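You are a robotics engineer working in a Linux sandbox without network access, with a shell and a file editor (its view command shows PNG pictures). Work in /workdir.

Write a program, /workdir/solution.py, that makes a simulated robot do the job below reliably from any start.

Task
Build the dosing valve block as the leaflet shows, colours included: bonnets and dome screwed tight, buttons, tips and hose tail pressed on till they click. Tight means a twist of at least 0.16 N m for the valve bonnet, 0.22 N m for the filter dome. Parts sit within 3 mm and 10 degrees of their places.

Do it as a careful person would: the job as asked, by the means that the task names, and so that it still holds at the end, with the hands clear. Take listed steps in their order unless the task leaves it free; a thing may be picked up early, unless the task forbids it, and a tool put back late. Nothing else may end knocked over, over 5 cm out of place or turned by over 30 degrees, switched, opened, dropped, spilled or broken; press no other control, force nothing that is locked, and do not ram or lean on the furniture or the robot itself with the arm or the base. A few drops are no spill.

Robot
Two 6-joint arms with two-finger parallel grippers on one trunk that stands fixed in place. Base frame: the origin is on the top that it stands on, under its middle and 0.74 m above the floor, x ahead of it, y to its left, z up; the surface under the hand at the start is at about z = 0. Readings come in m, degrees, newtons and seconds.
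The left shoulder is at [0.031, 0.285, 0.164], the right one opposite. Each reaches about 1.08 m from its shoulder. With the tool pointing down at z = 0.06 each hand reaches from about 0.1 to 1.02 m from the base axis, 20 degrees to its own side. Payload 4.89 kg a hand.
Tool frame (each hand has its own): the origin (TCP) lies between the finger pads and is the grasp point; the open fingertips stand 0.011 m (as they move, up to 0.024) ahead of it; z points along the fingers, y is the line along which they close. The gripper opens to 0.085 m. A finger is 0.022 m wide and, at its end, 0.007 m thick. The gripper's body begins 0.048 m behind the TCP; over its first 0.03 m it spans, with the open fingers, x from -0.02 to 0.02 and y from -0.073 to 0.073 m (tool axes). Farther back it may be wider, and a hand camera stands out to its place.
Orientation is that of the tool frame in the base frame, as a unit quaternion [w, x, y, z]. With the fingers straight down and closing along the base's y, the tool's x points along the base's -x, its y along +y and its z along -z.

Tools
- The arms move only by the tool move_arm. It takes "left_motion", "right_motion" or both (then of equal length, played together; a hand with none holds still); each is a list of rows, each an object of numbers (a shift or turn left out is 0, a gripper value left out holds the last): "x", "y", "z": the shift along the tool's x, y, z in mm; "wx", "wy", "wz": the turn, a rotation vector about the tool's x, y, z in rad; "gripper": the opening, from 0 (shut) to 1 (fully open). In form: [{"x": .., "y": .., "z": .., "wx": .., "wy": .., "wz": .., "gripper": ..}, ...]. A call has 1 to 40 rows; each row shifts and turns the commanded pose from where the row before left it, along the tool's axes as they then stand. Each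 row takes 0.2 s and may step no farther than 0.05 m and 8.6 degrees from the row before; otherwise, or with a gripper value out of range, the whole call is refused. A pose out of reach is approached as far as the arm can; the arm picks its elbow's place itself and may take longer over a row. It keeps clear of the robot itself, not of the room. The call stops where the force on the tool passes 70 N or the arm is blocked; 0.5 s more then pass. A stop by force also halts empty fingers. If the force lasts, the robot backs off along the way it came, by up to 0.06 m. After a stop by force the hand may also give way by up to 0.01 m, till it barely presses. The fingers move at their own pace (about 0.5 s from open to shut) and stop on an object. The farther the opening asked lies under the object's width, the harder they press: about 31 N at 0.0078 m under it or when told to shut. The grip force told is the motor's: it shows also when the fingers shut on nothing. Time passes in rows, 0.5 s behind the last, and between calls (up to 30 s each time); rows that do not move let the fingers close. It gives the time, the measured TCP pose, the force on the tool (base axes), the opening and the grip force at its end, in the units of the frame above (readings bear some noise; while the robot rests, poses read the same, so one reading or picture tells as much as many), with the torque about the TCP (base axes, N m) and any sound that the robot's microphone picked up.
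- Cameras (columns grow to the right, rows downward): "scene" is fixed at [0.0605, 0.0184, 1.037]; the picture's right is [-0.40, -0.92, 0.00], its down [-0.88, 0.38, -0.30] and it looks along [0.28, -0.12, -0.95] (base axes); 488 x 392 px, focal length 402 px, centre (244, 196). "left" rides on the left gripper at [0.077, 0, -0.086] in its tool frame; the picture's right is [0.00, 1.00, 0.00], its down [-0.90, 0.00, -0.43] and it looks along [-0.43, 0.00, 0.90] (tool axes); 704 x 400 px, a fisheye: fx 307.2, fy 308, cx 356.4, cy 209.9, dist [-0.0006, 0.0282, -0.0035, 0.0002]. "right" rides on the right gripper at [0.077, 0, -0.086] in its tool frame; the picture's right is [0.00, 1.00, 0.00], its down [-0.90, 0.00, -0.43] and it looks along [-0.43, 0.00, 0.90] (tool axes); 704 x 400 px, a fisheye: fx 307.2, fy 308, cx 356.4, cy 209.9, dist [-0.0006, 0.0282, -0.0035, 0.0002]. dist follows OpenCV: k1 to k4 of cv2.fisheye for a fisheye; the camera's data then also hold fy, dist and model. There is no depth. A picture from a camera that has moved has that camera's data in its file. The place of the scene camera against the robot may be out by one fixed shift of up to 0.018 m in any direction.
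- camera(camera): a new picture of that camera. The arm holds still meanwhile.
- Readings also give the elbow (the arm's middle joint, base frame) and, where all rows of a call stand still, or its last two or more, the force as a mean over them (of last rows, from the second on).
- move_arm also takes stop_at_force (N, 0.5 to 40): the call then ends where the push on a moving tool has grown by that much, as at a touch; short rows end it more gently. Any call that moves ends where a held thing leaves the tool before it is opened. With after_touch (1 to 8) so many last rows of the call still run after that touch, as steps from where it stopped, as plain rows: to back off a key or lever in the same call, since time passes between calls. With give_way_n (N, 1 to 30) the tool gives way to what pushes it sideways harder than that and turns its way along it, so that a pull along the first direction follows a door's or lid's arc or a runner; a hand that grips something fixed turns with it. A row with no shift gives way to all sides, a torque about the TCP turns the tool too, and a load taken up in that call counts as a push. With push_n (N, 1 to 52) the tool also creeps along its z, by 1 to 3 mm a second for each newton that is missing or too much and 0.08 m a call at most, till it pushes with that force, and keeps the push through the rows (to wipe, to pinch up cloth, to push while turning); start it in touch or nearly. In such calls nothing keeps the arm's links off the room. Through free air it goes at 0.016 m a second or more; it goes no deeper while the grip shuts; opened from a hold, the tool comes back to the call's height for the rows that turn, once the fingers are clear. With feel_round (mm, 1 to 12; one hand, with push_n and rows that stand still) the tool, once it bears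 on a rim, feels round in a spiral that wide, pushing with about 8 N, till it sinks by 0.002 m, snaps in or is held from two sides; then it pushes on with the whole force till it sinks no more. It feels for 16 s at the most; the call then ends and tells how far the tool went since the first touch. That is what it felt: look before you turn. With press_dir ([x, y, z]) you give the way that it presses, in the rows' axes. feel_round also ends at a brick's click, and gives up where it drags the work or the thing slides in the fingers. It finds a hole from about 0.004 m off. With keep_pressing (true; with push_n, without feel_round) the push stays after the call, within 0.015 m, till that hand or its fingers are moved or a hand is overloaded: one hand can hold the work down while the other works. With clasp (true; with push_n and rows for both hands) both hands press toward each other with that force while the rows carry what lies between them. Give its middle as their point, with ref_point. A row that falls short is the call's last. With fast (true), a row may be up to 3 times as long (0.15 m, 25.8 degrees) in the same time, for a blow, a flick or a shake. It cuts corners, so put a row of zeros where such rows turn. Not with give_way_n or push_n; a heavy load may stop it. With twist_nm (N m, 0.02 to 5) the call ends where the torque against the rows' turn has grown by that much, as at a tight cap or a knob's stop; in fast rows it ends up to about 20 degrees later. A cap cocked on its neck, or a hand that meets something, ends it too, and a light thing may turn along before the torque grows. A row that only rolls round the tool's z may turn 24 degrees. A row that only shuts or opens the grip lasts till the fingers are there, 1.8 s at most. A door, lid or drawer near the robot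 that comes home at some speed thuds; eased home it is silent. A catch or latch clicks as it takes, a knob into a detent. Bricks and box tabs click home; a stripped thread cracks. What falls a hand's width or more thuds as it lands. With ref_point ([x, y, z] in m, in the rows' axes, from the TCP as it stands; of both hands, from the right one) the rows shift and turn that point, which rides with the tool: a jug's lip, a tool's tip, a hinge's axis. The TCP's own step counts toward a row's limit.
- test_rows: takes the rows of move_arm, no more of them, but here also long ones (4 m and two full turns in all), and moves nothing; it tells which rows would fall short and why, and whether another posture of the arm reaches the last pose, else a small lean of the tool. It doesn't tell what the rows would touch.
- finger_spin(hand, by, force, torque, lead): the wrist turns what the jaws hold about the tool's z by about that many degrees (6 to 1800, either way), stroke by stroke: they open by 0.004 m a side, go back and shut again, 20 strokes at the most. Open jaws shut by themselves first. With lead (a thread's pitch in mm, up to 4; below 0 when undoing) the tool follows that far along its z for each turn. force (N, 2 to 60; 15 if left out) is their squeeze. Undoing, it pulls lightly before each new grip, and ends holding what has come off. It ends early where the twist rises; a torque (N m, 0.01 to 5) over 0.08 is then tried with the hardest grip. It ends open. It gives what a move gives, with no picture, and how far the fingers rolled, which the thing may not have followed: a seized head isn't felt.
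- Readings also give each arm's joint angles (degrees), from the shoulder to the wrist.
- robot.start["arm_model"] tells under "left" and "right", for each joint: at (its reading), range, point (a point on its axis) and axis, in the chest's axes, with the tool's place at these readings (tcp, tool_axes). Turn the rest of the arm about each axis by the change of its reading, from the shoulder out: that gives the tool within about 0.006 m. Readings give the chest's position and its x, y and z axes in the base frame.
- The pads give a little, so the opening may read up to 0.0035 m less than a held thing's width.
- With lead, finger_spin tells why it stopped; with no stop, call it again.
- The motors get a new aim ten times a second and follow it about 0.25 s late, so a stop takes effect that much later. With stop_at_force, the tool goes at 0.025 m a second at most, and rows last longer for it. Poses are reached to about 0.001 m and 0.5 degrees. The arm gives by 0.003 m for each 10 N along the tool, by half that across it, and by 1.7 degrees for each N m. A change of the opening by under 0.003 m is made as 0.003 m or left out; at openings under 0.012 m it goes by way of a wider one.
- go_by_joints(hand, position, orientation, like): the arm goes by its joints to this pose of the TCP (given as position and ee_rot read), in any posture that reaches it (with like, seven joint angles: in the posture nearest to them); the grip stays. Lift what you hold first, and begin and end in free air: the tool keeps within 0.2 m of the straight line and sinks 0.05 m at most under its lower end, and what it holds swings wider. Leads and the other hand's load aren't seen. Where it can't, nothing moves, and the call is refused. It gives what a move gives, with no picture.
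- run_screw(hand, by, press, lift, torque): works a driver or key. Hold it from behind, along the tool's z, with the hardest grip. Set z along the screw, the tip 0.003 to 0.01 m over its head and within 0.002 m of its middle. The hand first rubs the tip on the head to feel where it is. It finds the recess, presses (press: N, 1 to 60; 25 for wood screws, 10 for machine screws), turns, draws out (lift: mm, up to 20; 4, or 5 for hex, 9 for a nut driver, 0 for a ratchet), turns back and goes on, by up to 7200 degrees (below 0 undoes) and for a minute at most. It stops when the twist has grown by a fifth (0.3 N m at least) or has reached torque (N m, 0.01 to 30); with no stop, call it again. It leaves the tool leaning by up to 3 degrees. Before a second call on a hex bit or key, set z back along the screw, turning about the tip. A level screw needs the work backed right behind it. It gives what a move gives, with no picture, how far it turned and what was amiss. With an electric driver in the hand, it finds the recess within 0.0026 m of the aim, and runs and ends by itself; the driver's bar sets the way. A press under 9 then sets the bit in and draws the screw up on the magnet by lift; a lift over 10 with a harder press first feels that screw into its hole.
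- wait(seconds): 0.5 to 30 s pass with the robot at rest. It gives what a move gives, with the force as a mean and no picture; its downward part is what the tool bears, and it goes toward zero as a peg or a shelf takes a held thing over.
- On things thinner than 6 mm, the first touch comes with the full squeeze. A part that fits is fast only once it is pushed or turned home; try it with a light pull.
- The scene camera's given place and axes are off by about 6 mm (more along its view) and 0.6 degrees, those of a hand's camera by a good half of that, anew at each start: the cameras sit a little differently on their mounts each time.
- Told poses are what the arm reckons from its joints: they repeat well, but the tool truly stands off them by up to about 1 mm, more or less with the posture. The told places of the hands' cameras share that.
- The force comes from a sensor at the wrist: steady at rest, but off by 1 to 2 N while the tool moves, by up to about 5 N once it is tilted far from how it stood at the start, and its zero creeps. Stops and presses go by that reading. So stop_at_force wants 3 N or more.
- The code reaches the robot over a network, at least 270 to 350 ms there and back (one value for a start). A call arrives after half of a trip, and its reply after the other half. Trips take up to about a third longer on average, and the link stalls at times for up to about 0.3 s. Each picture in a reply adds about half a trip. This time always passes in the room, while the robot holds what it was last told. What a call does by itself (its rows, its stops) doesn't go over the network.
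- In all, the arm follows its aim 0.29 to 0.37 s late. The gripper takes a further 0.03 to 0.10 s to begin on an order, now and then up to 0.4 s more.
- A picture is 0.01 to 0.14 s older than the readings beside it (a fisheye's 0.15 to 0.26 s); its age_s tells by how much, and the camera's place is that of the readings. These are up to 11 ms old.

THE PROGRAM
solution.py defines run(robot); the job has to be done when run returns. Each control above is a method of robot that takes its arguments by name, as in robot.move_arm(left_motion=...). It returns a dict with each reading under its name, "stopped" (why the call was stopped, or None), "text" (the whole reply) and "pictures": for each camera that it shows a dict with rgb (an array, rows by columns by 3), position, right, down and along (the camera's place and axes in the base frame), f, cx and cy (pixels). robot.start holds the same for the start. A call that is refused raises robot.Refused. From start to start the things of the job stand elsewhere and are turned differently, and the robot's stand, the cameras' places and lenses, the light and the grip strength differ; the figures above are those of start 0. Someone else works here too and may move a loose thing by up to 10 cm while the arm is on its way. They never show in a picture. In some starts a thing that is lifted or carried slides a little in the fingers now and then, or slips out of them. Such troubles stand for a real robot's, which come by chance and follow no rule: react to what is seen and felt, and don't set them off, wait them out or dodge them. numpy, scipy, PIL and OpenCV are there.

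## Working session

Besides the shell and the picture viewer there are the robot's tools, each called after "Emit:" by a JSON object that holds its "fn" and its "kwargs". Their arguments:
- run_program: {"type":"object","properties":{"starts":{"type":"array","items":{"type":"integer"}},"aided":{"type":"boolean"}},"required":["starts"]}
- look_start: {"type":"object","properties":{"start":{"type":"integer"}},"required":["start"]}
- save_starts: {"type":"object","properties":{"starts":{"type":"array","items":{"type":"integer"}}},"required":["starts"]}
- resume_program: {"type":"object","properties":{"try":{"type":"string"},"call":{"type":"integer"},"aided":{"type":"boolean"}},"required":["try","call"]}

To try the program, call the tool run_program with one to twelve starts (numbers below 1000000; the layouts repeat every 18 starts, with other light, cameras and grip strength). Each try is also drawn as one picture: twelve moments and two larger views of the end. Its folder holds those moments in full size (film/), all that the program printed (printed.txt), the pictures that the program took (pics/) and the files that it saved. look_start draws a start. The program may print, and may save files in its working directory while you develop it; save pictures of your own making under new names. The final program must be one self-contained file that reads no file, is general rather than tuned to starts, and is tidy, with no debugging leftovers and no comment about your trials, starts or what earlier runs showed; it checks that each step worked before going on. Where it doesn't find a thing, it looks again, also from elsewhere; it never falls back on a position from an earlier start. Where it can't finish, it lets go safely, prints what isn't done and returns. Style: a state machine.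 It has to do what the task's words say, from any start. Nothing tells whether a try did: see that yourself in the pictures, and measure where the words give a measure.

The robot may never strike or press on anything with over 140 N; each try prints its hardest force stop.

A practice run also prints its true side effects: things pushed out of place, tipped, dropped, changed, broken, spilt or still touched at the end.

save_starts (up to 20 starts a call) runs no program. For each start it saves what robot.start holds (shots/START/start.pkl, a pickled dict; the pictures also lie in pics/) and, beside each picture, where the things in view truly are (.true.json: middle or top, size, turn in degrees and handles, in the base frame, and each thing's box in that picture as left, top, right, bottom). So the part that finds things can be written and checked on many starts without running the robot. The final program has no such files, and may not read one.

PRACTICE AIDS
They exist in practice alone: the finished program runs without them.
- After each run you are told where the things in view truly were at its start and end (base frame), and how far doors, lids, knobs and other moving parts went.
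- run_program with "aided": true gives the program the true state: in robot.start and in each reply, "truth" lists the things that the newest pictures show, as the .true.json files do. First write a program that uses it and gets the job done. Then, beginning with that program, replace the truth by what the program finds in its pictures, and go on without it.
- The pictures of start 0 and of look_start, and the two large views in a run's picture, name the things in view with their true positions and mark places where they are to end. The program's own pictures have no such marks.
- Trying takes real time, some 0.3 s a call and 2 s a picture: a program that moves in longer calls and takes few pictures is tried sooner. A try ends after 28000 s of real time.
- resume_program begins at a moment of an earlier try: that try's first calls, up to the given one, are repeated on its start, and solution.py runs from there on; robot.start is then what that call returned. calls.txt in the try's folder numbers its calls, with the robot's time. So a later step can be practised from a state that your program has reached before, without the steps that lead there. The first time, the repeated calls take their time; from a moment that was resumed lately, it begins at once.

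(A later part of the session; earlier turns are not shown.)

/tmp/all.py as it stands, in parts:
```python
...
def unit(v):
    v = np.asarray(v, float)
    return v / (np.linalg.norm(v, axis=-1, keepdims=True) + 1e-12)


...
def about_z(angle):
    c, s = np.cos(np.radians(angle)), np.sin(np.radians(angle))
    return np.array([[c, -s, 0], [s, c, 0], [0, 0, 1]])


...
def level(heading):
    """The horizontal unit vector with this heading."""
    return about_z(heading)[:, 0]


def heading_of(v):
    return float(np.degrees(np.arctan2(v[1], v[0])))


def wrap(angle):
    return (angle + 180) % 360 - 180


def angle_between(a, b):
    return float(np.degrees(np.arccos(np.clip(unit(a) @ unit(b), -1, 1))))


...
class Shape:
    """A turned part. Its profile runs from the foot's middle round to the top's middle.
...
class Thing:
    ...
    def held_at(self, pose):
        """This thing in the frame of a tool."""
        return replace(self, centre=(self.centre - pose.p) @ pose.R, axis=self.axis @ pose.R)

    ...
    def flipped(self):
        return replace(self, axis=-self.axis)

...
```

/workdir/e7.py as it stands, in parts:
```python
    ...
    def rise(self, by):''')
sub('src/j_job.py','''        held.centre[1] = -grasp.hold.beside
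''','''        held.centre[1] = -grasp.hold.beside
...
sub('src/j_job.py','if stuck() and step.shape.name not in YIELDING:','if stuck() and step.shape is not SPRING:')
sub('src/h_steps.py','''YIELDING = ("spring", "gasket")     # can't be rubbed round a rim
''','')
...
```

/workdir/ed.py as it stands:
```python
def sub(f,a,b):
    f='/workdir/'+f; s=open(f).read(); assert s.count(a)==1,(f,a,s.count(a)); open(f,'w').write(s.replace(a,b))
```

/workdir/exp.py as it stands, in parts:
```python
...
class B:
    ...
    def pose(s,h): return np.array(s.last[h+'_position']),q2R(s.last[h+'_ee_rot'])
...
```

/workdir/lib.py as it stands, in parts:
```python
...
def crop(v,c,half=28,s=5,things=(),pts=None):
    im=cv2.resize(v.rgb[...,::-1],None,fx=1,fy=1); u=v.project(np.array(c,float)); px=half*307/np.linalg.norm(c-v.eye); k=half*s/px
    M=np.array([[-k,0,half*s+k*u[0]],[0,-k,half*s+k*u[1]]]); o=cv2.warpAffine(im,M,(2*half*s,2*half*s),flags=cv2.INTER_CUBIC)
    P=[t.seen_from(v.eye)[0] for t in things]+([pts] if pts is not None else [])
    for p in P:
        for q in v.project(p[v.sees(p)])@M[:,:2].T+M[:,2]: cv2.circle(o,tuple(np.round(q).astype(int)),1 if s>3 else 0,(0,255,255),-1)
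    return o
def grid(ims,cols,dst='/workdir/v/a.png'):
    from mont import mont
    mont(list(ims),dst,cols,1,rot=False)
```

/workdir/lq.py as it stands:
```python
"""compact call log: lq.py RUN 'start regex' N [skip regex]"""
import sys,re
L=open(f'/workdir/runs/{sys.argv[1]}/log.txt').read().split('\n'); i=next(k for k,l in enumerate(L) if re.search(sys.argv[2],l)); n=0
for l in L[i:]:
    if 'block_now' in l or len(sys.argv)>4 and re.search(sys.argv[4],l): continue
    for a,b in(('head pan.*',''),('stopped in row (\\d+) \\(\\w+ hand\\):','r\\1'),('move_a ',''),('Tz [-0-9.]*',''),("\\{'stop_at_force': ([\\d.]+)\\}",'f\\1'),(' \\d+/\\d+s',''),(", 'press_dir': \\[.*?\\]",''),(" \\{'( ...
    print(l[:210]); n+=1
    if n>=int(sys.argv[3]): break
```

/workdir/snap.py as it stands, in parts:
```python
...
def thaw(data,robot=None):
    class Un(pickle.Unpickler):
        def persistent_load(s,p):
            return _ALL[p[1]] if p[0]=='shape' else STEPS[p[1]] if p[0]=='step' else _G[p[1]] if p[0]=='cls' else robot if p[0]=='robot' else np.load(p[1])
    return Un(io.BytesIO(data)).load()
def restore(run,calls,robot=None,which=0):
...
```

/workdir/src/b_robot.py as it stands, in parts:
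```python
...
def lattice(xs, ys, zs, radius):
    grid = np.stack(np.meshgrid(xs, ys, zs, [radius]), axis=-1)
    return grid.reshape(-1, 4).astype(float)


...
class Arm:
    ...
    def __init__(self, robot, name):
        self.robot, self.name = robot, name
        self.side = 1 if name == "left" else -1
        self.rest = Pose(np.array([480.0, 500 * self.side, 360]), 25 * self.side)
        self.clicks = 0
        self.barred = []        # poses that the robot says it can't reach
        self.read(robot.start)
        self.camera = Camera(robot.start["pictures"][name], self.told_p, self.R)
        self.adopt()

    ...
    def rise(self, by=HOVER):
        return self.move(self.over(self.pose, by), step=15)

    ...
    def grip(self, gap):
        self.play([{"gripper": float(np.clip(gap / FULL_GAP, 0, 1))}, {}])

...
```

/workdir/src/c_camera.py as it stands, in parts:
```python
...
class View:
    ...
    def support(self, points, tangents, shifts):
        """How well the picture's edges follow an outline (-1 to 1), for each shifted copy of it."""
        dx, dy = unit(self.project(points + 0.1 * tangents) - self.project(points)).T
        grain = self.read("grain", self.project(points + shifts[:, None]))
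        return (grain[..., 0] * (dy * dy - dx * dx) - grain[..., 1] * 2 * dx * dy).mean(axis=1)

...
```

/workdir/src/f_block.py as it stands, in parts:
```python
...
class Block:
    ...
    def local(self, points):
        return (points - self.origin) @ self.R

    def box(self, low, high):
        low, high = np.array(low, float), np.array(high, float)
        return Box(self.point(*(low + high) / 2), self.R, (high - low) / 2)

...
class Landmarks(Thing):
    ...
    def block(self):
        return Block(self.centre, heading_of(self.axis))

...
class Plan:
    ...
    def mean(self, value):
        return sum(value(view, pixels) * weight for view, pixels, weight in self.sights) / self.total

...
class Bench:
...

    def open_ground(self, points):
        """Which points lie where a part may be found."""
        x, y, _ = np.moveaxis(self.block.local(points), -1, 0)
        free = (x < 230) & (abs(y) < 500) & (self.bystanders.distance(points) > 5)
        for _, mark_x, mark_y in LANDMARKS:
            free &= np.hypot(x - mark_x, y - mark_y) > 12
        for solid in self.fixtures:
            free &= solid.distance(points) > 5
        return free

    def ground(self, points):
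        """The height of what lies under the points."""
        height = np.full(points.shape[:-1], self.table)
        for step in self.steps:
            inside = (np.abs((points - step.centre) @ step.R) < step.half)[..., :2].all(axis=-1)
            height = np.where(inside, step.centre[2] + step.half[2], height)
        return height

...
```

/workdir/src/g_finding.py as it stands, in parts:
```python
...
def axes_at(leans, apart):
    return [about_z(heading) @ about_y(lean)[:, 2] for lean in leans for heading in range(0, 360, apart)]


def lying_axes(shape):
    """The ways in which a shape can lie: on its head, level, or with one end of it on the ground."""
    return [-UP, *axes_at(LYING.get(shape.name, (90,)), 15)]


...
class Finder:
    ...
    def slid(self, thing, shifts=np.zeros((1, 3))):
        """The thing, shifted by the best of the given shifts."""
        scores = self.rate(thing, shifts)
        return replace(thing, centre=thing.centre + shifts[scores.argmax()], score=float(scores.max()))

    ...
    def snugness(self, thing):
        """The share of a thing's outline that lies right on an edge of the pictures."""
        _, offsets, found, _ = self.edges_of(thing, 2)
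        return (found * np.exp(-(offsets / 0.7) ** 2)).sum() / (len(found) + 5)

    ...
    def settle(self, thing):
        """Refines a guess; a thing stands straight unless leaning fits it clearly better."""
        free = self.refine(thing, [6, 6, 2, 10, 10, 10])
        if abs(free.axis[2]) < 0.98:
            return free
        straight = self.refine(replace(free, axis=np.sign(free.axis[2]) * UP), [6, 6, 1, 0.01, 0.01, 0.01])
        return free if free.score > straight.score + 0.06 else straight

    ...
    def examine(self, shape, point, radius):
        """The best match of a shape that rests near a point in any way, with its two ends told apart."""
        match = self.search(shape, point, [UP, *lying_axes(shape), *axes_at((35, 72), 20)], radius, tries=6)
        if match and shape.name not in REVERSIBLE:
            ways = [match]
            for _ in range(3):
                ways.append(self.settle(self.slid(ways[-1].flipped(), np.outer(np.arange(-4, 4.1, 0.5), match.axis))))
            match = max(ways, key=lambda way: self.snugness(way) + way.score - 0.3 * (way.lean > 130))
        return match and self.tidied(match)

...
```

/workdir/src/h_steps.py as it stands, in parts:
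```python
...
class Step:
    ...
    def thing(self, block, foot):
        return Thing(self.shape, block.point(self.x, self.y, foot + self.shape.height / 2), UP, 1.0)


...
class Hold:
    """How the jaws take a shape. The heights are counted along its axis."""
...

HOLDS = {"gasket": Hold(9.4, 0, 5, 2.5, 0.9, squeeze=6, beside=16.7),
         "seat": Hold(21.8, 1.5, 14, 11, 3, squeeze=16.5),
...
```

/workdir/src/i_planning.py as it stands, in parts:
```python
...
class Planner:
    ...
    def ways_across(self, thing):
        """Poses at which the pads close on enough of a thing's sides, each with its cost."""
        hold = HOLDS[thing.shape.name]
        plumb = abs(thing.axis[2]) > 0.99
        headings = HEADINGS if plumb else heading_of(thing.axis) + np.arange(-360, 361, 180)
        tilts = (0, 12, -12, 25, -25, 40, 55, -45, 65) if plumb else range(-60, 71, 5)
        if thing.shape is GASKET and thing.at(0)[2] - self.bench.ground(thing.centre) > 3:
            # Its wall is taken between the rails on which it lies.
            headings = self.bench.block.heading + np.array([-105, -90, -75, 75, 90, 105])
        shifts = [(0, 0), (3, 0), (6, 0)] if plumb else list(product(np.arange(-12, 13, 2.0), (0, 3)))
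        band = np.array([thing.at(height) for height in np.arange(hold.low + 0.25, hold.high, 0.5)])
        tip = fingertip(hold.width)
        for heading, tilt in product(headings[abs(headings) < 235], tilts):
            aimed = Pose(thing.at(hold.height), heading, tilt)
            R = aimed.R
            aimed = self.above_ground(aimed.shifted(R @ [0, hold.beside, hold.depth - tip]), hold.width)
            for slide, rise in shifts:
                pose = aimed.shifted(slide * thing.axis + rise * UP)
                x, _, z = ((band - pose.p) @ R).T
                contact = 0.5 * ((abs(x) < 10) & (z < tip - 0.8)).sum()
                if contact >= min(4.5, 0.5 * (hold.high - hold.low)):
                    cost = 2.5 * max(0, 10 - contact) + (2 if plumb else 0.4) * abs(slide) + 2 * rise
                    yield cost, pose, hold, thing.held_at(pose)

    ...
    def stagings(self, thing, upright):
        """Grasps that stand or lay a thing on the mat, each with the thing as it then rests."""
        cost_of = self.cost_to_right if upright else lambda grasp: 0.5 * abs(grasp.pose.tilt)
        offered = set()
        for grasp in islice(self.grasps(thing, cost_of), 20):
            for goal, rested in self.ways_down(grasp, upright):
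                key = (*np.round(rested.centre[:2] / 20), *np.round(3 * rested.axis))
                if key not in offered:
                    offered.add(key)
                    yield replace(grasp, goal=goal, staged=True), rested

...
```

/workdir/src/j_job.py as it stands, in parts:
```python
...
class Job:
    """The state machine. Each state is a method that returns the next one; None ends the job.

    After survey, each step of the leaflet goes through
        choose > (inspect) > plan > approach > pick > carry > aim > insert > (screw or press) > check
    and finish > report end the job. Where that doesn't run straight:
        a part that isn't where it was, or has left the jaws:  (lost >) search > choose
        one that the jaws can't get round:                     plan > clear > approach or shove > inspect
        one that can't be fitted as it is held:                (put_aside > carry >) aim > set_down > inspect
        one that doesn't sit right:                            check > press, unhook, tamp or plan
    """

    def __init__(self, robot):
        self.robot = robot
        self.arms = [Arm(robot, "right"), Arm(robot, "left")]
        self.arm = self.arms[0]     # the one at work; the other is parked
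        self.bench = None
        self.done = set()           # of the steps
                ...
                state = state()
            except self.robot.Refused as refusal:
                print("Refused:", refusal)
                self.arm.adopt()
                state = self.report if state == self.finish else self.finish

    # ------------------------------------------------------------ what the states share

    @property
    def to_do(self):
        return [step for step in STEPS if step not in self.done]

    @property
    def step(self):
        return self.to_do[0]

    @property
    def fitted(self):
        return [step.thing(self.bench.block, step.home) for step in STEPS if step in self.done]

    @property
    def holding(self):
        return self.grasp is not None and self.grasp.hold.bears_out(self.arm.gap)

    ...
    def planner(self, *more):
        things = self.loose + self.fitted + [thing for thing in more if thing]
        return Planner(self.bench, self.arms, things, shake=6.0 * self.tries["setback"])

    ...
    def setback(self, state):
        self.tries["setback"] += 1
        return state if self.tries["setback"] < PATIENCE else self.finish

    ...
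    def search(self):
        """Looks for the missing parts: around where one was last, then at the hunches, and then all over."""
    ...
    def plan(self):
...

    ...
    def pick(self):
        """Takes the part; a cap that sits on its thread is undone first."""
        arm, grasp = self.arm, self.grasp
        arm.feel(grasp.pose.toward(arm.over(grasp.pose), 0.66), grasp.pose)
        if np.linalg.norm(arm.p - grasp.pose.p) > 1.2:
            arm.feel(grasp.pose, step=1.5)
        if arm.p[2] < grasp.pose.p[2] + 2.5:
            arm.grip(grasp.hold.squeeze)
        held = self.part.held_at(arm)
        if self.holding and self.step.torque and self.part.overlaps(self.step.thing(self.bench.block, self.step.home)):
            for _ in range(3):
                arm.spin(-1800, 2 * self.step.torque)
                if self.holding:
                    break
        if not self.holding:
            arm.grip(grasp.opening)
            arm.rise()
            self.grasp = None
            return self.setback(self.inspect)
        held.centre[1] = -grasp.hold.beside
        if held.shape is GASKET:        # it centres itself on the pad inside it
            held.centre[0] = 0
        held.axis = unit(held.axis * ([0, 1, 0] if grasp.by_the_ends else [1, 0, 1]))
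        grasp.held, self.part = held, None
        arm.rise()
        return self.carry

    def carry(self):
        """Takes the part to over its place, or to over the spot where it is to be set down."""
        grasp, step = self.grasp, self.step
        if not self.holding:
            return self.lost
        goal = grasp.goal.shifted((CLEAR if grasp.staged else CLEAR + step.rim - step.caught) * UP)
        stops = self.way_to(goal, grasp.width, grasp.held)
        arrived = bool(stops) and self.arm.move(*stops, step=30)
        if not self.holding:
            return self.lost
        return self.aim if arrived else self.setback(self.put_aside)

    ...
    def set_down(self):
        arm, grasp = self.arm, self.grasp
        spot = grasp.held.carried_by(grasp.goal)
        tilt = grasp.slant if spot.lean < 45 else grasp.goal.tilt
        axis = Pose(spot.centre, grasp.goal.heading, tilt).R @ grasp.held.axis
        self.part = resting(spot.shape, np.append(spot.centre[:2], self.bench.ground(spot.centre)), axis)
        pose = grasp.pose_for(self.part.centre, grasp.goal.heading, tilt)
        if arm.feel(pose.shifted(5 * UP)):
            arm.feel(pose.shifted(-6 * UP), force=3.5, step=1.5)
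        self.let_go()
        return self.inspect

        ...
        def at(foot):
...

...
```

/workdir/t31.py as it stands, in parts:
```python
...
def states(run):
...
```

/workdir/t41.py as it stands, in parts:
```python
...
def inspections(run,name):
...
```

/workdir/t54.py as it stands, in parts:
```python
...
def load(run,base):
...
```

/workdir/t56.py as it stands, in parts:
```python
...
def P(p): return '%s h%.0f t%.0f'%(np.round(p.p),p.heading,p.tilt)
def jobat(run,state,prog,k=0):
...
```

```bash
cd /workdir; export OMP_NUM_THREADS=1 OPENBLAS_NUM_THREADS=1; grep -n "stands\|bystanders" src/*.py; cat > t86.py <<'E'
from t56 import *
for k in (2,3,4):
    job=jobat('030_start104','plan',10,k); pl=job.planner(); th=job.part; print(th.centre.round(),th.lean)
    t0=time.process_time()
    for i,(g,rested) in enumerate(islice(pl.stagings(th,False),24)):
        r=pl.plan(rested,job.step,1); print(i,g.arm.name,P(g.pose),'>',P(g.goal),rested.axis.round(1),bool(r),'%.0f'%(time.process_time()-t0))
        if r: break
E
python t86.py; python t41.py 030_start104
```

```text
src/b_robot.py:187:        """Comes down on a pose again and again, until it stands closer to it than the arm usually gets."""
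src/c_camera.py:30:        self.offset = np.zeros(3)       # how far the arm truly stands off its told poses
src/f_block.py:227:        self.stands = self.bystanders = None
src/f_block.py:231:        return [self.top, *self.steps, *self.fixtures, self.stands, self.bystanders]
src/f_block.py:234:        """Notes the parts' wooden stands, and what is larger and warm in colour, as things to keep off."""
src/f_block.py:238:        stands = wood & on_mat & ~ndimage.binary_dilation(orange, iterations=2)
src/f_block.py:240:        self.stands = Relief(plan, ndimage.binary_fill_holes(stands), self.table + MAT_HEIGHT + 12.5)
src/f_block.py:241:        self.bystanders = Relief(plan, ndimage.binary_opening(warm, np.ones((13, 13))), self.table + 95)
src/f_block.py:246:        free = (x < 230) & (abs(y) < 500) & (self.bystanders.distance(points) > 5)
src/g_finding.py:7:RAISED = {"gasket": (0, 7), "tip": (0, 2)}       # by their stands
src/g_finding.py:119:        """Refines a guess; a thing stands straight unless leaning fits it clearly better."""
src/g_finding.py:211:                likely = clutter * (0.7 + likely) * (upright | (self.bench.stands.away > 6))
src/i_planning.py:234:        solids = [*self.bench.steps[1:], *self.bench.fixtures, self.bench.stands, self.bench.bystanders, *self.things]
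src/i_planning.py:289:                  *bench.fixtures, bench.stands, bench.bystanders, *self.things]
calls 370 pic 70
[395. 185.  35.] 179.99987774927285
calls 388 pic 72
[412. 192.  35.] 179.9998822039865
calls 404 pic 74
[391. 189.  35.] 179.9998837644325
030_start104 [431. 108.  29.] s 0.75 snug 0.35 | flipped s 1.06 snug 0.50
030_start104 [397. 182.  29.] s 1.09 snug 0.46 | flipped s 0.81 snug 0.40
```

View /workdir/v/a.png

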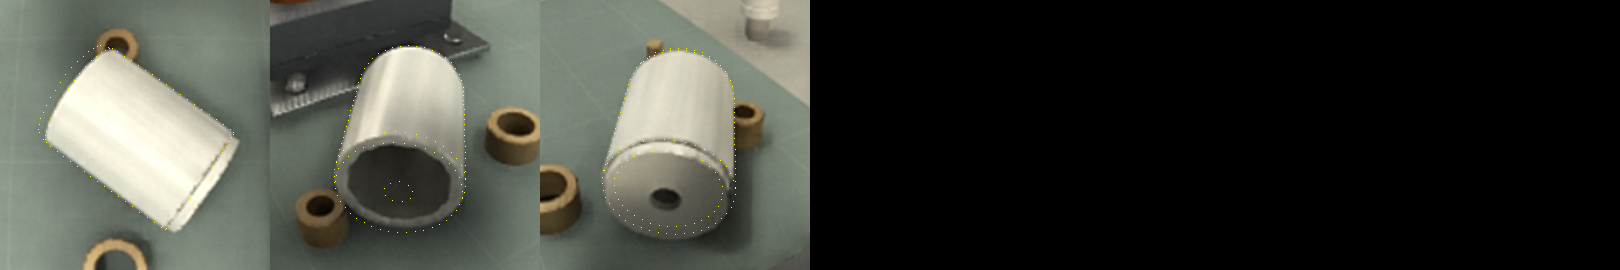

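```bash
cd /workdir; export OMP_NUM_THREADS=1 OPENBLAS_NUM_THREADS=1; python - <<'E'
from ed import sub
# rails and stands
sub('src/f_block.py','''        self.stands = self.bystanders = None

    @property
    def solids(self):
        return [self.top, *self.steps, *self.fixtures, self.stands, self.bystanders]
''','''        self.stands = self.bystanders = None
        self.rails = []

    @property
    def obstacles(self):
        return [*self.fixtures, *self.rails, self.stands, self.bystanders]

    @property
    def solids(self):
        return [self.top, *self.steps, *self.obstacles]
''')
sub('src/f_block.py','''        stands = wood & on_mat & ~ndimage.binary_dilation(orange, iterations=2)
''','''        patches = ndimage.binary_fill_holes(ndimage.binary_dilation(orange, iterations=2))
        gasket = ndimage.binary_propagation(ndimage.binary_erosion(patches, iterations=7), mask=patches)
        stands = wood & on_mat & ~ndimage.binary_dilation(gasket)
''')
sub('src/f_block.py','''    def open_ground(self, points):
''','''    def on_rails(self, thing):
        return thing.shape is GASKET and thing.lean < 5 and 3 < thing.at(0)[2] - self.ground(thing.centre) < 11

    def note_rails(self, gasket):
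        """Notes the two rails that the gasket hides while it lies on them."""
        x, y, z = self.block.local(gasket.at(0))
        self.rails = [self.block.box([x - 13, rail - 1.5, -60], [x + 13, rail + 1.5, z]) for rail in (y - 17, y + 17)]

    def open_ground(self, points):
''')
sub('src/i_planning.py','''*self.bench.fixtures, self.bench.stands, self.bench.bystanders, *self.things]''','''*self.bench.obstacles, *self.things]''')
sub('src/i_planning.py','''*bench.fixtures, bench.stands, bench.bystanders, *self.things]''','''*bench.obstacles, *self.things]''')
sub('src/i_planning.py','''        if thing.shape is GASKET and thing.at(0)[2] - self.bench.ground(thing.centre) > 3:
            # Its wall is taken between the rails on which it lies.
''','''        if self.bench.on_rails(thing):      # its wall is taken between them
''')
sub('src/j_job.py','''        held = self.part.held_at(arm)
        if self.holding and self.step.torque''','''        held = self.part.held_at(arm)
        if self.holding and self.step.torque''')
sub('src/j_job.py','''            arm.grip(grasp.opening)
            arm.rise()
            self.grasp = None
            return self.setback(self.inspect)
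''','''            return self.miss
        if self.bench.on_rails(self.part):
            self.bench.note_rails(self.part)
''')
sub('src/j_job.py','''    def carry(self):
''','''    def miss(self):
        """The jaws didn't get the part. If that goes on, other ways are tried, and then it is pushed elsewhere."""
        arm, grasp, self.grasp = self.arm, self.grasp, None
        arm.grip(grasp.opening)
        arm.rise()
        self.tries["miss"] += 1
        if self.tries["miss"] > 1:
            arm.barred.append(grasp.pose)
        return self.setback(self.inspect if self.tries["miss"] % 4 else self.shove)

    def carry(self):
''')
sub('src/j_job.py','''        one that the jaws can't get round:                     plan > clear > approach or shove > inspect
''','''        one that the jaws can't get round:                     plan > clear > approach or shove > inspect
        one that they fail to take:                            pick > miss > (shove >) inspect
''')
sub('src/b_robot.py',"# poses that the robot says it can't reach","# poses that have turned out to be beyond it")
sub('src/h_steps.py','Hold(9.4, 0, 5, 2.5, 0.9,','Hold(9.4, 0, 5, 2.5, 1.3,')
# laying down
sub('src/i_planning.py','''    @property
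    def rights(self):
''','''    @property
    def flat(self):
        """The tilt of the tool at which the part lies level."""
        return self.pose.tilt if self.by_the_ends else min(wrap(self.slant + np.array([-90, 90])), key=abs)

    @property
    def rights(self):
''')
sub('src/i_planning.py','''        tilt = grasp.slant
        if not upright:
            tilt = grasp.pose.tilt if grasp.by_the_ends else min(wrap(tilt + np.array([-90, 90])), key=abs)
''','''        tilt = grasp.slant if upright else grasp.flat
''')
sub('src/i_planning.py','''lambda grasp: 0.5 * abs(grasp.pose.tilt)''','''lambda grasp: 0.5 * max(abs(grasp.pose.tilt), abs(grasp.flat))''')
sub('snap.py','''return Un(io.BytesIO(data)).load()''','''job=Un(io.BytesIO(data)).load()
    if job.bench: job.bench.__dict__.setdefault('rails',[])
    return job''')
E
python t86.py; cat > t87.py <<'E'
from t41 import *
for F,old,new in inspections('030_start104','bonnet'):
    if not new or not 25<new.lean<155: continue
    T=lambda t:print(t.centre.round(1),'h%.0f l%.0f s%.2f snug %.2f'%(heading_of(t.axis),t.lean,t.score,F.snugness(t)))
    T(old); match=F.search(BONNET,old.centre,[UP,*lying_axes(BONNET),*axes_at((35,72),20)],30,tries=6); w=match; T(w)
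    for _ in range(4): w=F.settle(F.slid(w.flipped(),np.outer(np.arange(-4,4.1,.5),match.axis))); T(w)
    break
E
python t87.py
```

```text
calls 370 pic 70
[395. 185.  35.] 179.99987774927285
0 left [386. 180.  34.] h30 t-45 > [384. 185.  40.] h30 t45 [-0.9 -0.5 -0. ] True 1
calls 388 pic 72
[412. 192.  35.] 179.9998822039865
0 left [402. 187.  34.] h30 t-45 > [394. 185.  40.] h30 t45 [-0.9 -0.5 -0. ] True 1
calls 404 pic 74
[391. 189.  35.] 179.9998837644325
0 left [400. 187.  35.] h-15 t40 > [396. 185.  39.] h30 t-50 [ 0.9  0.5 -0. ] True 1
[428.7 105.1  29.5] h54 l90 s0.76 snug 0.23
[428.  107.1  28.4] h-121 l91 s0.69 snug 0.29
[429.3 108.6  28.1] h58 l90 s0.50 snug 0.25
[428.1 106.8  28. ] h-122 l90 s0.69 snug 0.28
[430.2 108.4  28.1] h56 l90 s0.66 snug 0.31
[428.9 105.7  28.4] h-126 l91 s1.05 snug 0.50
```

```bash
cd /workdir; export OMP_NUM_THREADS=1 OPENBLAS_NUM_THREADS=1; cat > t88.py <<'E'
from t41 import *
def ends_old(self,match):
    ways=[match]
    for _ in range(3): ways.append(self.settle(self.slid(ways[-1].flipped(), np.outer(np.arange(-4, 4.1, 0.5), match.axis))))
    return ways
def ends_new(self,match):
    ways=[match]; side=level(heading_of(match.axis)+90)
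    shifts=lattice(np.arange(-4,4.1,.5),np.arange(-2,2.1,.5),[0],0)[:,:2]@np.array([match.axis,side])
    for _ in range(3):
        turned=[replace(ways[-1],axis=-about_z(turn)@ways[-1].axis) for turn in (0,-4,4)]
        ways.append(self.settle(max((self.slid(g,shifts) for g in turned),key=lambda g:g.score)))
    return ways
for run in sys.argv[1:]:
  for name in ('bonnet','tip','nozzle','stem','seat','filter'):
    for F,old,new in inspections(run,name):
        if not new or not 25<new.lean<155 or not F.views: continue
        match=F.search(old.shape,old.centre,[UP,*lying_axes(old.shape),*axes_at((35,72),20)],30,tries=6)
        if not match: continue
        k=lambda w:F.snugness(w)+w.score-.3*(w.lean>130); o=[]
        for f in (ends_old,ends_new):
            W=f(F,match); b=max(W,key=k); o.append((b,k(b),max([k(w) for w in W if w.axis@b.axis<0]+[0])))
        print(run,name,'old %.2f/%.2f new %.2f/%.2f'%(o[0][1],o[0][2],o[1][1],o[1][2]),'FLIP' if o[0][0].axis@o[1][0].axis<0 else '','d%.1f'%np.linalg.norm(o[0][0].centre-o[1][0].centre),flush=True)
        for v in F.views: v.maps={}
E
(python t88.py $(ls runs | grep '^030') > o88a.txt 2>&1 & python t88.py $(ls runs | grep '^026') > o88b.txt 2>&1; wait); cat o88a.txt o88b.txt | python -c "
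import sys,re,numpy as np
R=[]
for l in sys.stdin:
    m=re.search(r'old (\S+)/(\S+) new (\S+)/(\S+)',l)
    if not m: print(l,end=''); continue
    v=list(map(float,m.groups())); R.append(v)
    if abs(v[0]-v[2])>.08 or 'FLIP' in l or v[2]-v[3]<.2: print(l,end='')
print(len(R),np.mean(R,0))"
```

```text
030_start103 tip old 2.08/1.92 new 2.08/1.92  d0.0
030_start104 bonnet old 0.98/0.96 new 1.55/1.18  d1.6
030_start112 tip old 1.81/1.69 new 1.81/1.69  d0.0
030_start112 tip old 1.92/1.76 new 1.92/1.76  d0.0
030_start113 tip old 1.85/1.68 new 1.85/1.68  d0.0
030_start113 tip old 1.90/1.74 new 1.90/1.74  d0.0
030_start115 tip old 1.94/1.77 new 1.94/1.77  d0.0
030_start115 tip old 1.99/1.81 new 1.99/1.81  d0.0
030_start115 tip old 1.82/1.68 new 1.82/1.68  d0.0
030_start116 tip old 2.03/1.83 new 2.03/1.83  d0.0
030_start119 tip old 1.79/1.64 new 1.79/1.64  d0.0
030_start119 filter old 1.72/1.68 new 1.72/1.68  d0.0
030_start119 filter old 1.70/1.70 new 1.70/1.70  d0.0
030_start120 tip old 1.96/1.78 new 1.96/1.78  d0.0
030_start120 tip old 1.92/1.77 new 1.92/1.77  d0.0
030_start120 tip old 1.92/1.77 new 1.92/1.77  d0.0
030_start120 tip old 1.91/1.80 new 1.91/1.80  d0.0
030_start120 tip old 1.87/1.76 new 1.87/1.76  d0.0
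030_start120 tip old 1.94/1.82 new 1.94/1.82  d0.0
030_start120 tip old 1.89/1.79 new 1.89/1.79  d0.0
030_start120 tip old 1.91/1.82 new 1.91/1.82  d0.0
030_start120 tip old 1.91/1.77 new 1.91/1.77  d0.0
030_start120 tip old 1.92/1.76 new 1.92/1.76  d0.0
030_start120 tip old 1.93/1.81 new 1.93/1.81  d0.0
030_start120 tip old 1.90/1.77 new 1.90/1.77  d0.0
030_start120 tip old 1.90/1.82 new 1.90/1.82  d0.0
030_start120 tip old 1.92/1.77 new 1.92/1.77  d0.0
030_start120 tip old 1.93/1.83 new 1.93/1.83  d0.0
030_start120 tip old 1.89/1.78 new 1.89/1.78  d0.0
030_start120 tip old 1.86/1.81 new 1.86/1.81  d0.0
030_start120 tip old 1.96/1.81 new 1.96/1.81  d0.0
030_start120 tip old 1.91/1.79 new 1.91/1.79  d0.0
030_start120 tip old 1.96/1.84 new 1.96/1.84  d0.0
030_start120 tip old 1.90/1.74 new 1.90/1.74  d0.0
030_start122 tip old 1.82/1.63 new 1.82/1.63  d0.0
030_start122 tip old 1.94/1.75 new 1.94/1.75  d0.0
026_start59 tip old 1.81/1.63 new 1.81/1.63  d0.0
026_start59 tip old 1.95/1.86 new 1.95/1.86  d0.0
026_start60 bonnet old 1.51/1.33 new 1.50/1.34  d0.0
026_start60 seat old 1.85/1.66 new 1.85/1.66  d0.0
026_start60 seat old 1.62/1.58 new 1.62/1.58  d0.1
026_start67 tip old 2.07/1.93 new 2.07/1.93  d0.0
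026_start68 tip old 1.74/1.56 new 1.74/1.56  d0.0
026_start70 tip old 2.05/1.98 new 2.05/1.98  d0.0
026_start70 tip old 2.00/1.83 new 2.00/1.83  d0.0
026_start71 tip old 1.95/1.75 new 1.95/1.75  d0.0
026_start72 tip old 1.87/1.69 new 1.87/1.69  d0.0
026_start73 tip old 2.01/1.88 new 2.01/1.88  d0.0
026_start73 tip old 2.07/1.91 new 2.07/1.91  d0.0
026_start74 tip old 1.89/1.75 new 1.89/1.75  d0.0
026_start75 tip old 2.09/1.92 new 2.09/1.92  d0.0
026_start75 tip old 2.14/1.97 new 2.14/1.97  d0.0
026_start81 tip old 1.75/1.62 new 1.75/1.62  d0.0
026_start81 tip old 2.06/1.96 new 2.06/1.96  d0.0
026_start81 tip old 1.94/1.79 new 1.94/1.79  d0.0
026_start81 tip old 1.96/1.81 new 1.96/1.81  d0.0
124 [1.80129032 1.53475806 1.80556452 1.53741935]
```

```bash
cd /workdir; export OMP_NUM_THREADS=1 OPENBLAS_NUM_THREADS=1; python - <<'E'
from ed import sub
sub('src/g_finding.py','''            ways = [match]
            for _ in range(3):
                ways.append(self.settle(self.slid(ways[-1].flipped(), np.outer(np.arange(-4, 4.1, 0.5), match.axis))))
''','''            along, aside = (a.ravel() for a in np.mgrid[-4:4.1:0.5, -2:2.1:0.5])
            ways, shifts = [match], np.outer(along, match.axis) + np.outer(aside, level(heading_of(match.axis) + 90))
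            for _ in range(3):
                flips = [replace(ways[-1], axis=-about_z(turn) @ ways[-1].axis) for turn in (0, -4, 4)]
                ways.append(self.settle(max((self.slid(flip, shifts) for flip in flips), key=lambda flip: flip.score)))
''')
E
cat > t89.py <<'E'
from t41 import *
ims=[]
for run,name in (('030_start119','filter'),('026_start60','seat')):
    for F,old,new in inspections(run,name):
        if new and 25<new.lean<155: ims+=[crop(v,new.centre,30,5,pts=np.array([new.at(0)])) for v in F.views]
grid(ims,6)
for run in sorted(r for r in os.listdir('runs') if r[:3] in ('030','026','025','015')):
    S=states(run); seen={}
    for f in sorted(glob.glob(f'runs/{run}/p[0-9]*.pkl'))[22::2]:
        r=pickle.load(open(f,'rb'))
        for t in (r[4] or []):
            if 'centre' in t and any(k in t['name'] for k in('filter','seat','gasket','spring')) and 'dome' not in t['name'] and t['centre'][2]>.044 and abs(t['centre'][0]-S[2]['bench'][0][0]/1000)<.004: seen[t['name'],round(t['centre'][1],2)]=t.get('tilt')
    print(run,{k:v for k,v in seen.items() if v and v>3})
E
python t89.py | grep -v '{}'
```

```text
015_start50 {('bowl gasket', -0.01): 40}
026_start67 {('valve seat', -0.09): 22}
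030_start113 {('bowl gasket', -0.01): 21}
```

View /workdir/v/a.png

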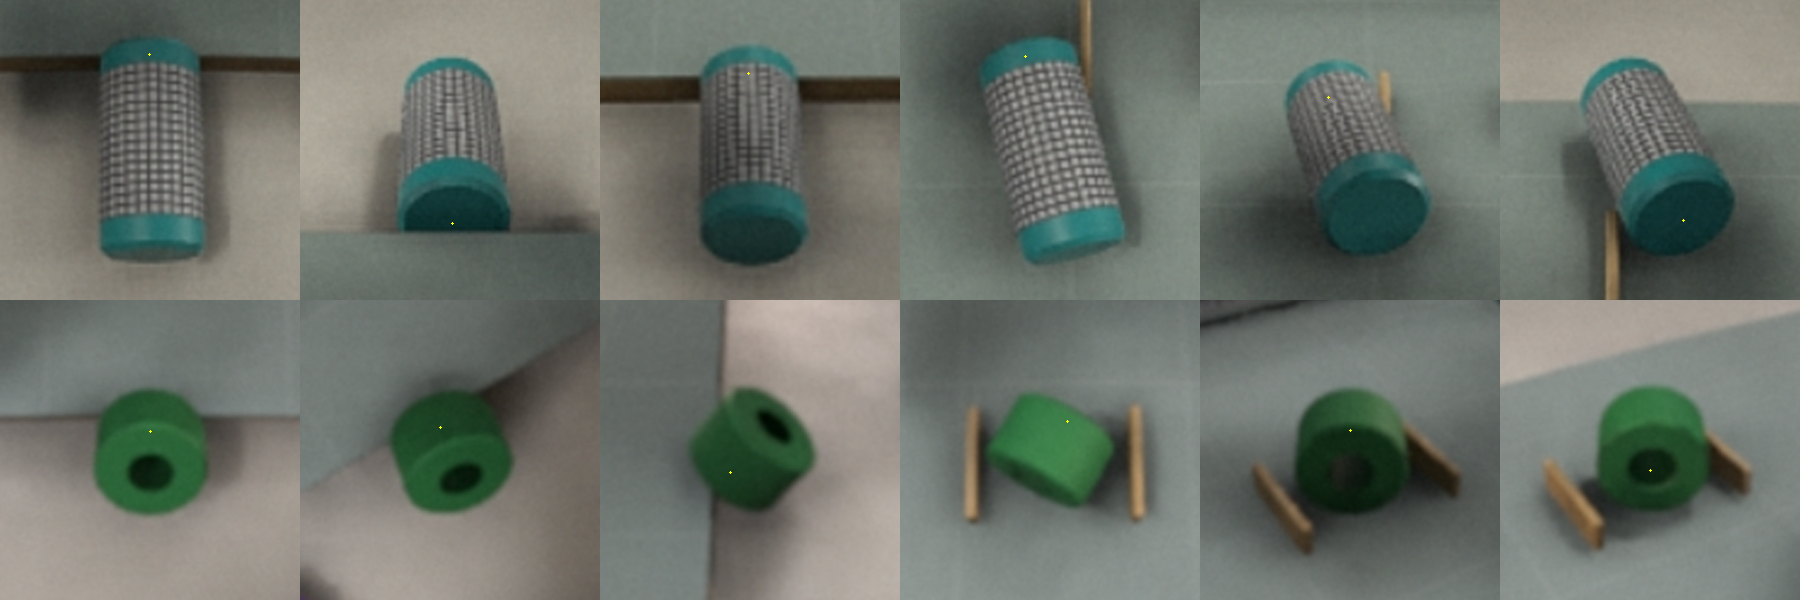

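```bash
cd /workdir; export OMP_NUM_THREADS=1 OPENBLAS_NUM_THREADS=1; python - <<'E'
import pickle,glob
r=pickle.load(open('runs/030_start104/p071.pkl','rb')); print([t for t in r[4] if 'bonnet' in t['name']])
last=None
for f in sorted(glob.glob('runs/030_start119/p*.pkl')):
    r=pickle.load(open(f,'rb'))
    for t in r[4] or []:
        if t['name']=='inlet filter' and t!=last: print(f[-8:],t); last=t
E
python lq.py 030_start119 '== choose filter' 40 'test_r|camera| pic |^#' | cut -c1-150;  python lq.py 030_start119 '== choose purple' 60 'test_r|camera| pic |^#' | cut -c1-150
```

```text
[{'name': 'valve bonnet', 'centre': [0.411, 0.192, 0.035], 'size': [0.039, 0.039, 0.052], 'yaw': -83.0, 'tilt': 180, 'foot_top_z': [0.009, 0.061]}, {'name': 'valve bonnet', 'centre': [0.425, -0.095, 0.071], 'size': [0.039, 0.039, 0.052], 'yaw': -82.0, 'tilt': 0, 'foot_top_z': [0.045, 0.097]}]
p001.pkl {'name': 'inlet filter', 'centre': [0.173, -0.166, 0.01], 'size': [0.02, 0.02, 0.042], 'yaw': 91.0, 'tilt': 90, 'foot_top_z': [-0.002, 0.022]}
p039.pkl {'name': 'inlet filter', 'centre': [0.226, -0.145, 0.04], 'size': [0.02, 0.02, 0.042], 'yaw': 90.0, 'tilt': 90, 'foot_top_z': [0.028, 0.052]}
p040.pkl {'name': 'inlet filter', 'centre': [0.229, -0.14, 0.019], 'size': [0.02, 0.02, 0.042], 'yaw': 104.0, 'tilt': 90, 'foot_top_z': [0.007, 0.031]}
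p044.pkl {'name': 'inlet filter', 'centre': [0.426, -0.006, 0.104], 'size': [0.02, 0.02, 0.042], 'yaw': 24.0, 'tilt': 0, 'foot_top_z': [0.083, 0.125]}
p045.pkl {'name': 'inlet filter', 'centre': [0.425, -0.005, 0.074], 'size': [0.02, 0.02, 0.042], 'yaw': 24.0, 'tilt': 0, 'foot_top_z': [0.053, 0.095]}
p064.pkl {'name': 'inlet filter', 'centre': [0.425, -0.005, 0.074], 'size': [0.02, 0.02, 0.042], 'yaw': 25.0, 'tilt': 0, 'foot_top_z': [0.053, 0.095]}
p066.pkl {'name': 'inlet filter', 'centre': [0.425, -0.005, 0.074], 'size': [0.02, 0.02, 0.042], 'yaw': 24.0, 'tilt': 0, 'foot_top_z': [0.053, 0.095]}
== choose filter (left) 
== inspect filter (left) 
 examine teal filter [173.3 -166. 10.6] l89.8 h-180 s1.10 snug 0.63 n3 
== plan filter (left) 
 right [163.3 -166. 28.6] h0 t0.0 open 32 > [214.7 -145.1 37. ] h0 t-0.2 STAGED 
== approach filter (left) 
 follow teal filter [173.1 -165.9 10.6] l89.8 h-180 s1.22 d[-0.2 0. -0. ] snug 0.74 
== pick filter (left) 
== carry filter (left) 
== aim filter (left) 
 in_hand filter d[-0.2 -0. -0.1] turn[-0. 0.3 0.1] s0.72 snug 0.71 
== set_down filter (left) 
== inspect filter (left) 
 examine teal filter [228.9 -140.4 19.4] l89.5 h-166 s1.06 snug 0.63 n3 
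== plan filter (left) 
 right [222.9 -141.9 36.3] h14 t-20.0 open 32 > [429.1 -21.3 83.3] h-75 t69.5 
== approach filter (left) 
 follow teal filter [228.7 -140.4 19.4] l89.5 h-166 s1.16 d[-0.1 0. 0. ] snug 0.71 
== pick filter (left) 
== carry filter (left) 
== aim filter (left) 
 in_hand filter d[0.1 0. -0.1] turn[0. 0. 0.1] s0.55 snug 0.63 
== insert filter (left) 
== check filter (left)
 in_place filter (left) [-0. -0. -0.1] lean 0.8 s1.03 snug 0.69 
== tick_off filter (left)
== choose blue stem (middle) 
== plan blue stem (middle) 
 left [414.4 83.5 80.4] h0 t0.0 open 20 > [425. -95.1 122.1] h0 t-0.0 
== approach blue stem (middle) 
 follow blue stem [414.4 83.2 45.3] l0.0 h-98 s1.08 d[-0. -0.3 0. ] snug 0.62 
== pick blue stem (middle) 
== carry blue stem (middle) 
== aim blue stem (middle) 
 in_hand stem d[-0.1 -0.3 -0. ] turn[0.1 0.1 0. ] s0.79 snug 0.45 
== insert blue stem (middle) 
== check blue stem (middle)
 in_place blue stem (middle) [-0. -0.6 0.3] lean 0.5 s1.09 snug 0.54 
== tick_off blue stem (middle)
== choose red stem (right) 
== choose purple tip (right) 
== inspect purple tip (right) 
 examine purple tip [184.5 -219.5 8.2] l71.5 h-41 s1.20 snug 0.58 n3 
== plan purple tip (right) 
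 NO PLAN 
== clear purple tip (right)
== shove purple tip (right)
== inspect purple tip (right)
 examine purple tip [179.3 -210. 7.2] l89.9 h-50 s1.34 snug 0.55 n3 
== plan purple tip (right)
 NO PLAN 
== clear purple tip (right)
== shove purple tip (right)
== inspect purple tip (right)
 examine purple tip [171.2 -200.8 7.3] l90.1 h-39 s1.31 snug 0.59 n3 
== plan purple tip (right)
 right [177.8 -206.2 29.4] h-39 t40.0 open 25 > [351. -179.8 81.5] h-15 t-50.1 
== approach purple tip (right)
== plan purple tip (right)
 right [182.2 -209.8 26.7] h-39 t55.0 open 25 > [352.9 -185.5 87.2] h0 t-35.1 
== approach purple tip (right)
== plan purple tip (right)
 right [165. -195.7 27.2] h-39 t-15.0 open 25 > [217.4 -141.5 35.6] h-30 t-15.1 STAGED 
== approach purple tip (right)
 follow purple tip [170.9 -201. 7.3] l90.1 h-40 s1.37 d[-0.4 -0.2 -0. ] snug 0.67 
== pick purple tip (right)
== carry purple tip (right)
== aim purple tip (right)
 in_hand tip d[-0.9 0. -0.2] turn[-0. 0.2 -0. ] s0.80 snug 0.62 
== set_down purple tip (right)
== inspect purple tip (right)
 examine purple tip [224.2 -145.6 16.2] l89.9 h-30 s1.50 snug 0.63 n3 
== plan purple tip (right)
 right [236.3 -152.5 34.7] h-30 t45.0 open 25 > [354.5 -180.7 86.9] h-15 t-44.9 
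== approach purple tip (right)
 follow purple tip [224.1 -145.8 16.2] l89.9 h-29 s1.13 d[-0.2 -0.2 0. ] snug 0.60 
== pick purple tip (right)
== carry purple tip (right)
== aim purple tip (right)
 in_hand tip d[-0.3 0. -0. ] turn[0. -0. -0.] s1.25 snug 0.57 
== insert purple tip (right)
== press purple tip (right)
== check purple tip (right)
 in_place purple tip (right) [-0. 0.1 -1.1] lean 0.6 s1.13 snug 0.53 
== tick_off purple tip (right)
== choose end 
== finish end 
== report end 
```

```bash
cd /workdir; export OMP_NUM_THREADS=1 OPENBLAS_NUM_THREADS=1; cat > t90.py <<'E'
from t41 import *
ims=[]
I=[(F,new) for F,old,new in inspections('030_start119','filter')]
F,new=I[1]
for v in F.views[1:]:
    end=0 if (v.eye-new.centre)@new.axis<0 else 42; print(end,np.linalg.norm(v.eye-new.at(end)))
    ims.append(crop(v,new.at(end),14,16))
v=F.views[0]; ims+=[crop(v,new.at(e),14,16) for e in (3,39)]
ims=[cv2.convertScaleAbs(i,alpha=1.7) for i in ims]
grid(ims,4)
def prof(c0,c1): return Shape("filter","teal",[(0,0,"teal"),(10-c0[0],0,"teal2"),(10,c0[1],"teal"),(10,6,"grey"),(10,36,"teal"),(10,42-c1[1],"teal2"),(10-c1[0],42,"teal"),(0,42,None)])
for F,new in I:
  for v in F.views[1:]:
    end=0 if (v.eye-new.centre)@new.axis<0 else 42
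    u=unit(np.cross(new.axis,UP)); w=np.cross(u,new.axis); t=np.linspace(0,2*np.pi,60,endpoint=False)
    out=[]
    for r in np.arange(7.5,10.1,.25):
        P=new.at(end)+r*(np.outer(np.cos(t),u)+np.outer(np.sin(t),w)); T=-np.outer(np.sin(t),u)+np.outer(np.cos(t),w)
        k=np.sin(t)*np.sign(w[2])>-.3
        out.append(v.support(P[k],T[k],np.zeros((1,3)))[0])
    print(end,np.round(out,2))
E
python t90.py
```

```text
42 134.66220914247657
0 130.3667702467426
0 [-0.08  0.08  0.33  0.53  0.67  0.76  0.79  0.78  0.73  0.64  0.58]
42 [0.44 0.49 0.54 0.58 0.63 0.67 0.67 0.67 0.66 0.66 0.67]
42 [0.19 0.29 0.41 0.54 0.63 0.61 0.52 0.39 0.31 0.35 0.51]
0 [0.04 0.15 0.31 0.51 0.72 0.82 0.83 0.82 0.79 0.75 0.68]
```

View /workdir/v/a.png

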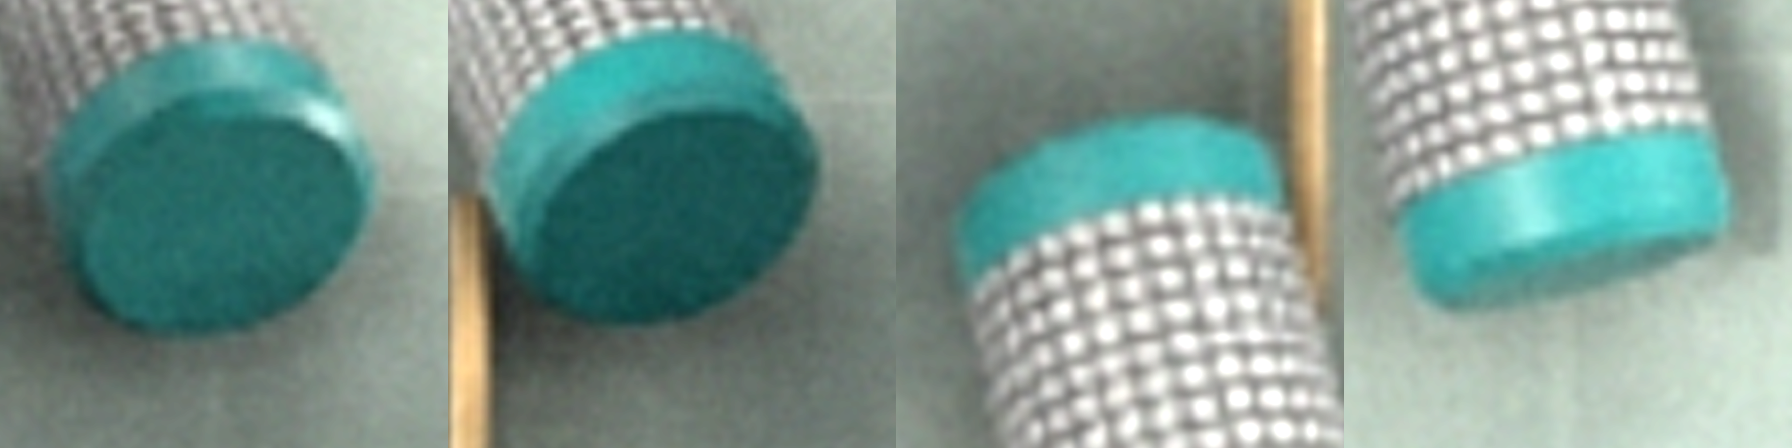

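```bash
cd /workdir; export OMP_NUM_THREADS=1 OPENBLAS_NUM_THREADS=1; cat > t91.py <<'E'
from t41 import *
ims=[]
for F,old,new in inspections('026_start60','seat'):
    if new and 25<new.lean<155:
        for v in F.views:
            print('top' if (v.eye-new.centre)@new.axis>0 else 'foot',round(angle_between(v.eye-new.centre,new.axis)))
            ims.append(cv2.convertScaleAbs(crop(v,new.centre,16,13),alpha=1.8))
grid(ims,3)
E
python t91.py
```

```text
top 33
top 49
top 60
top 77
top 36
foot 147
```

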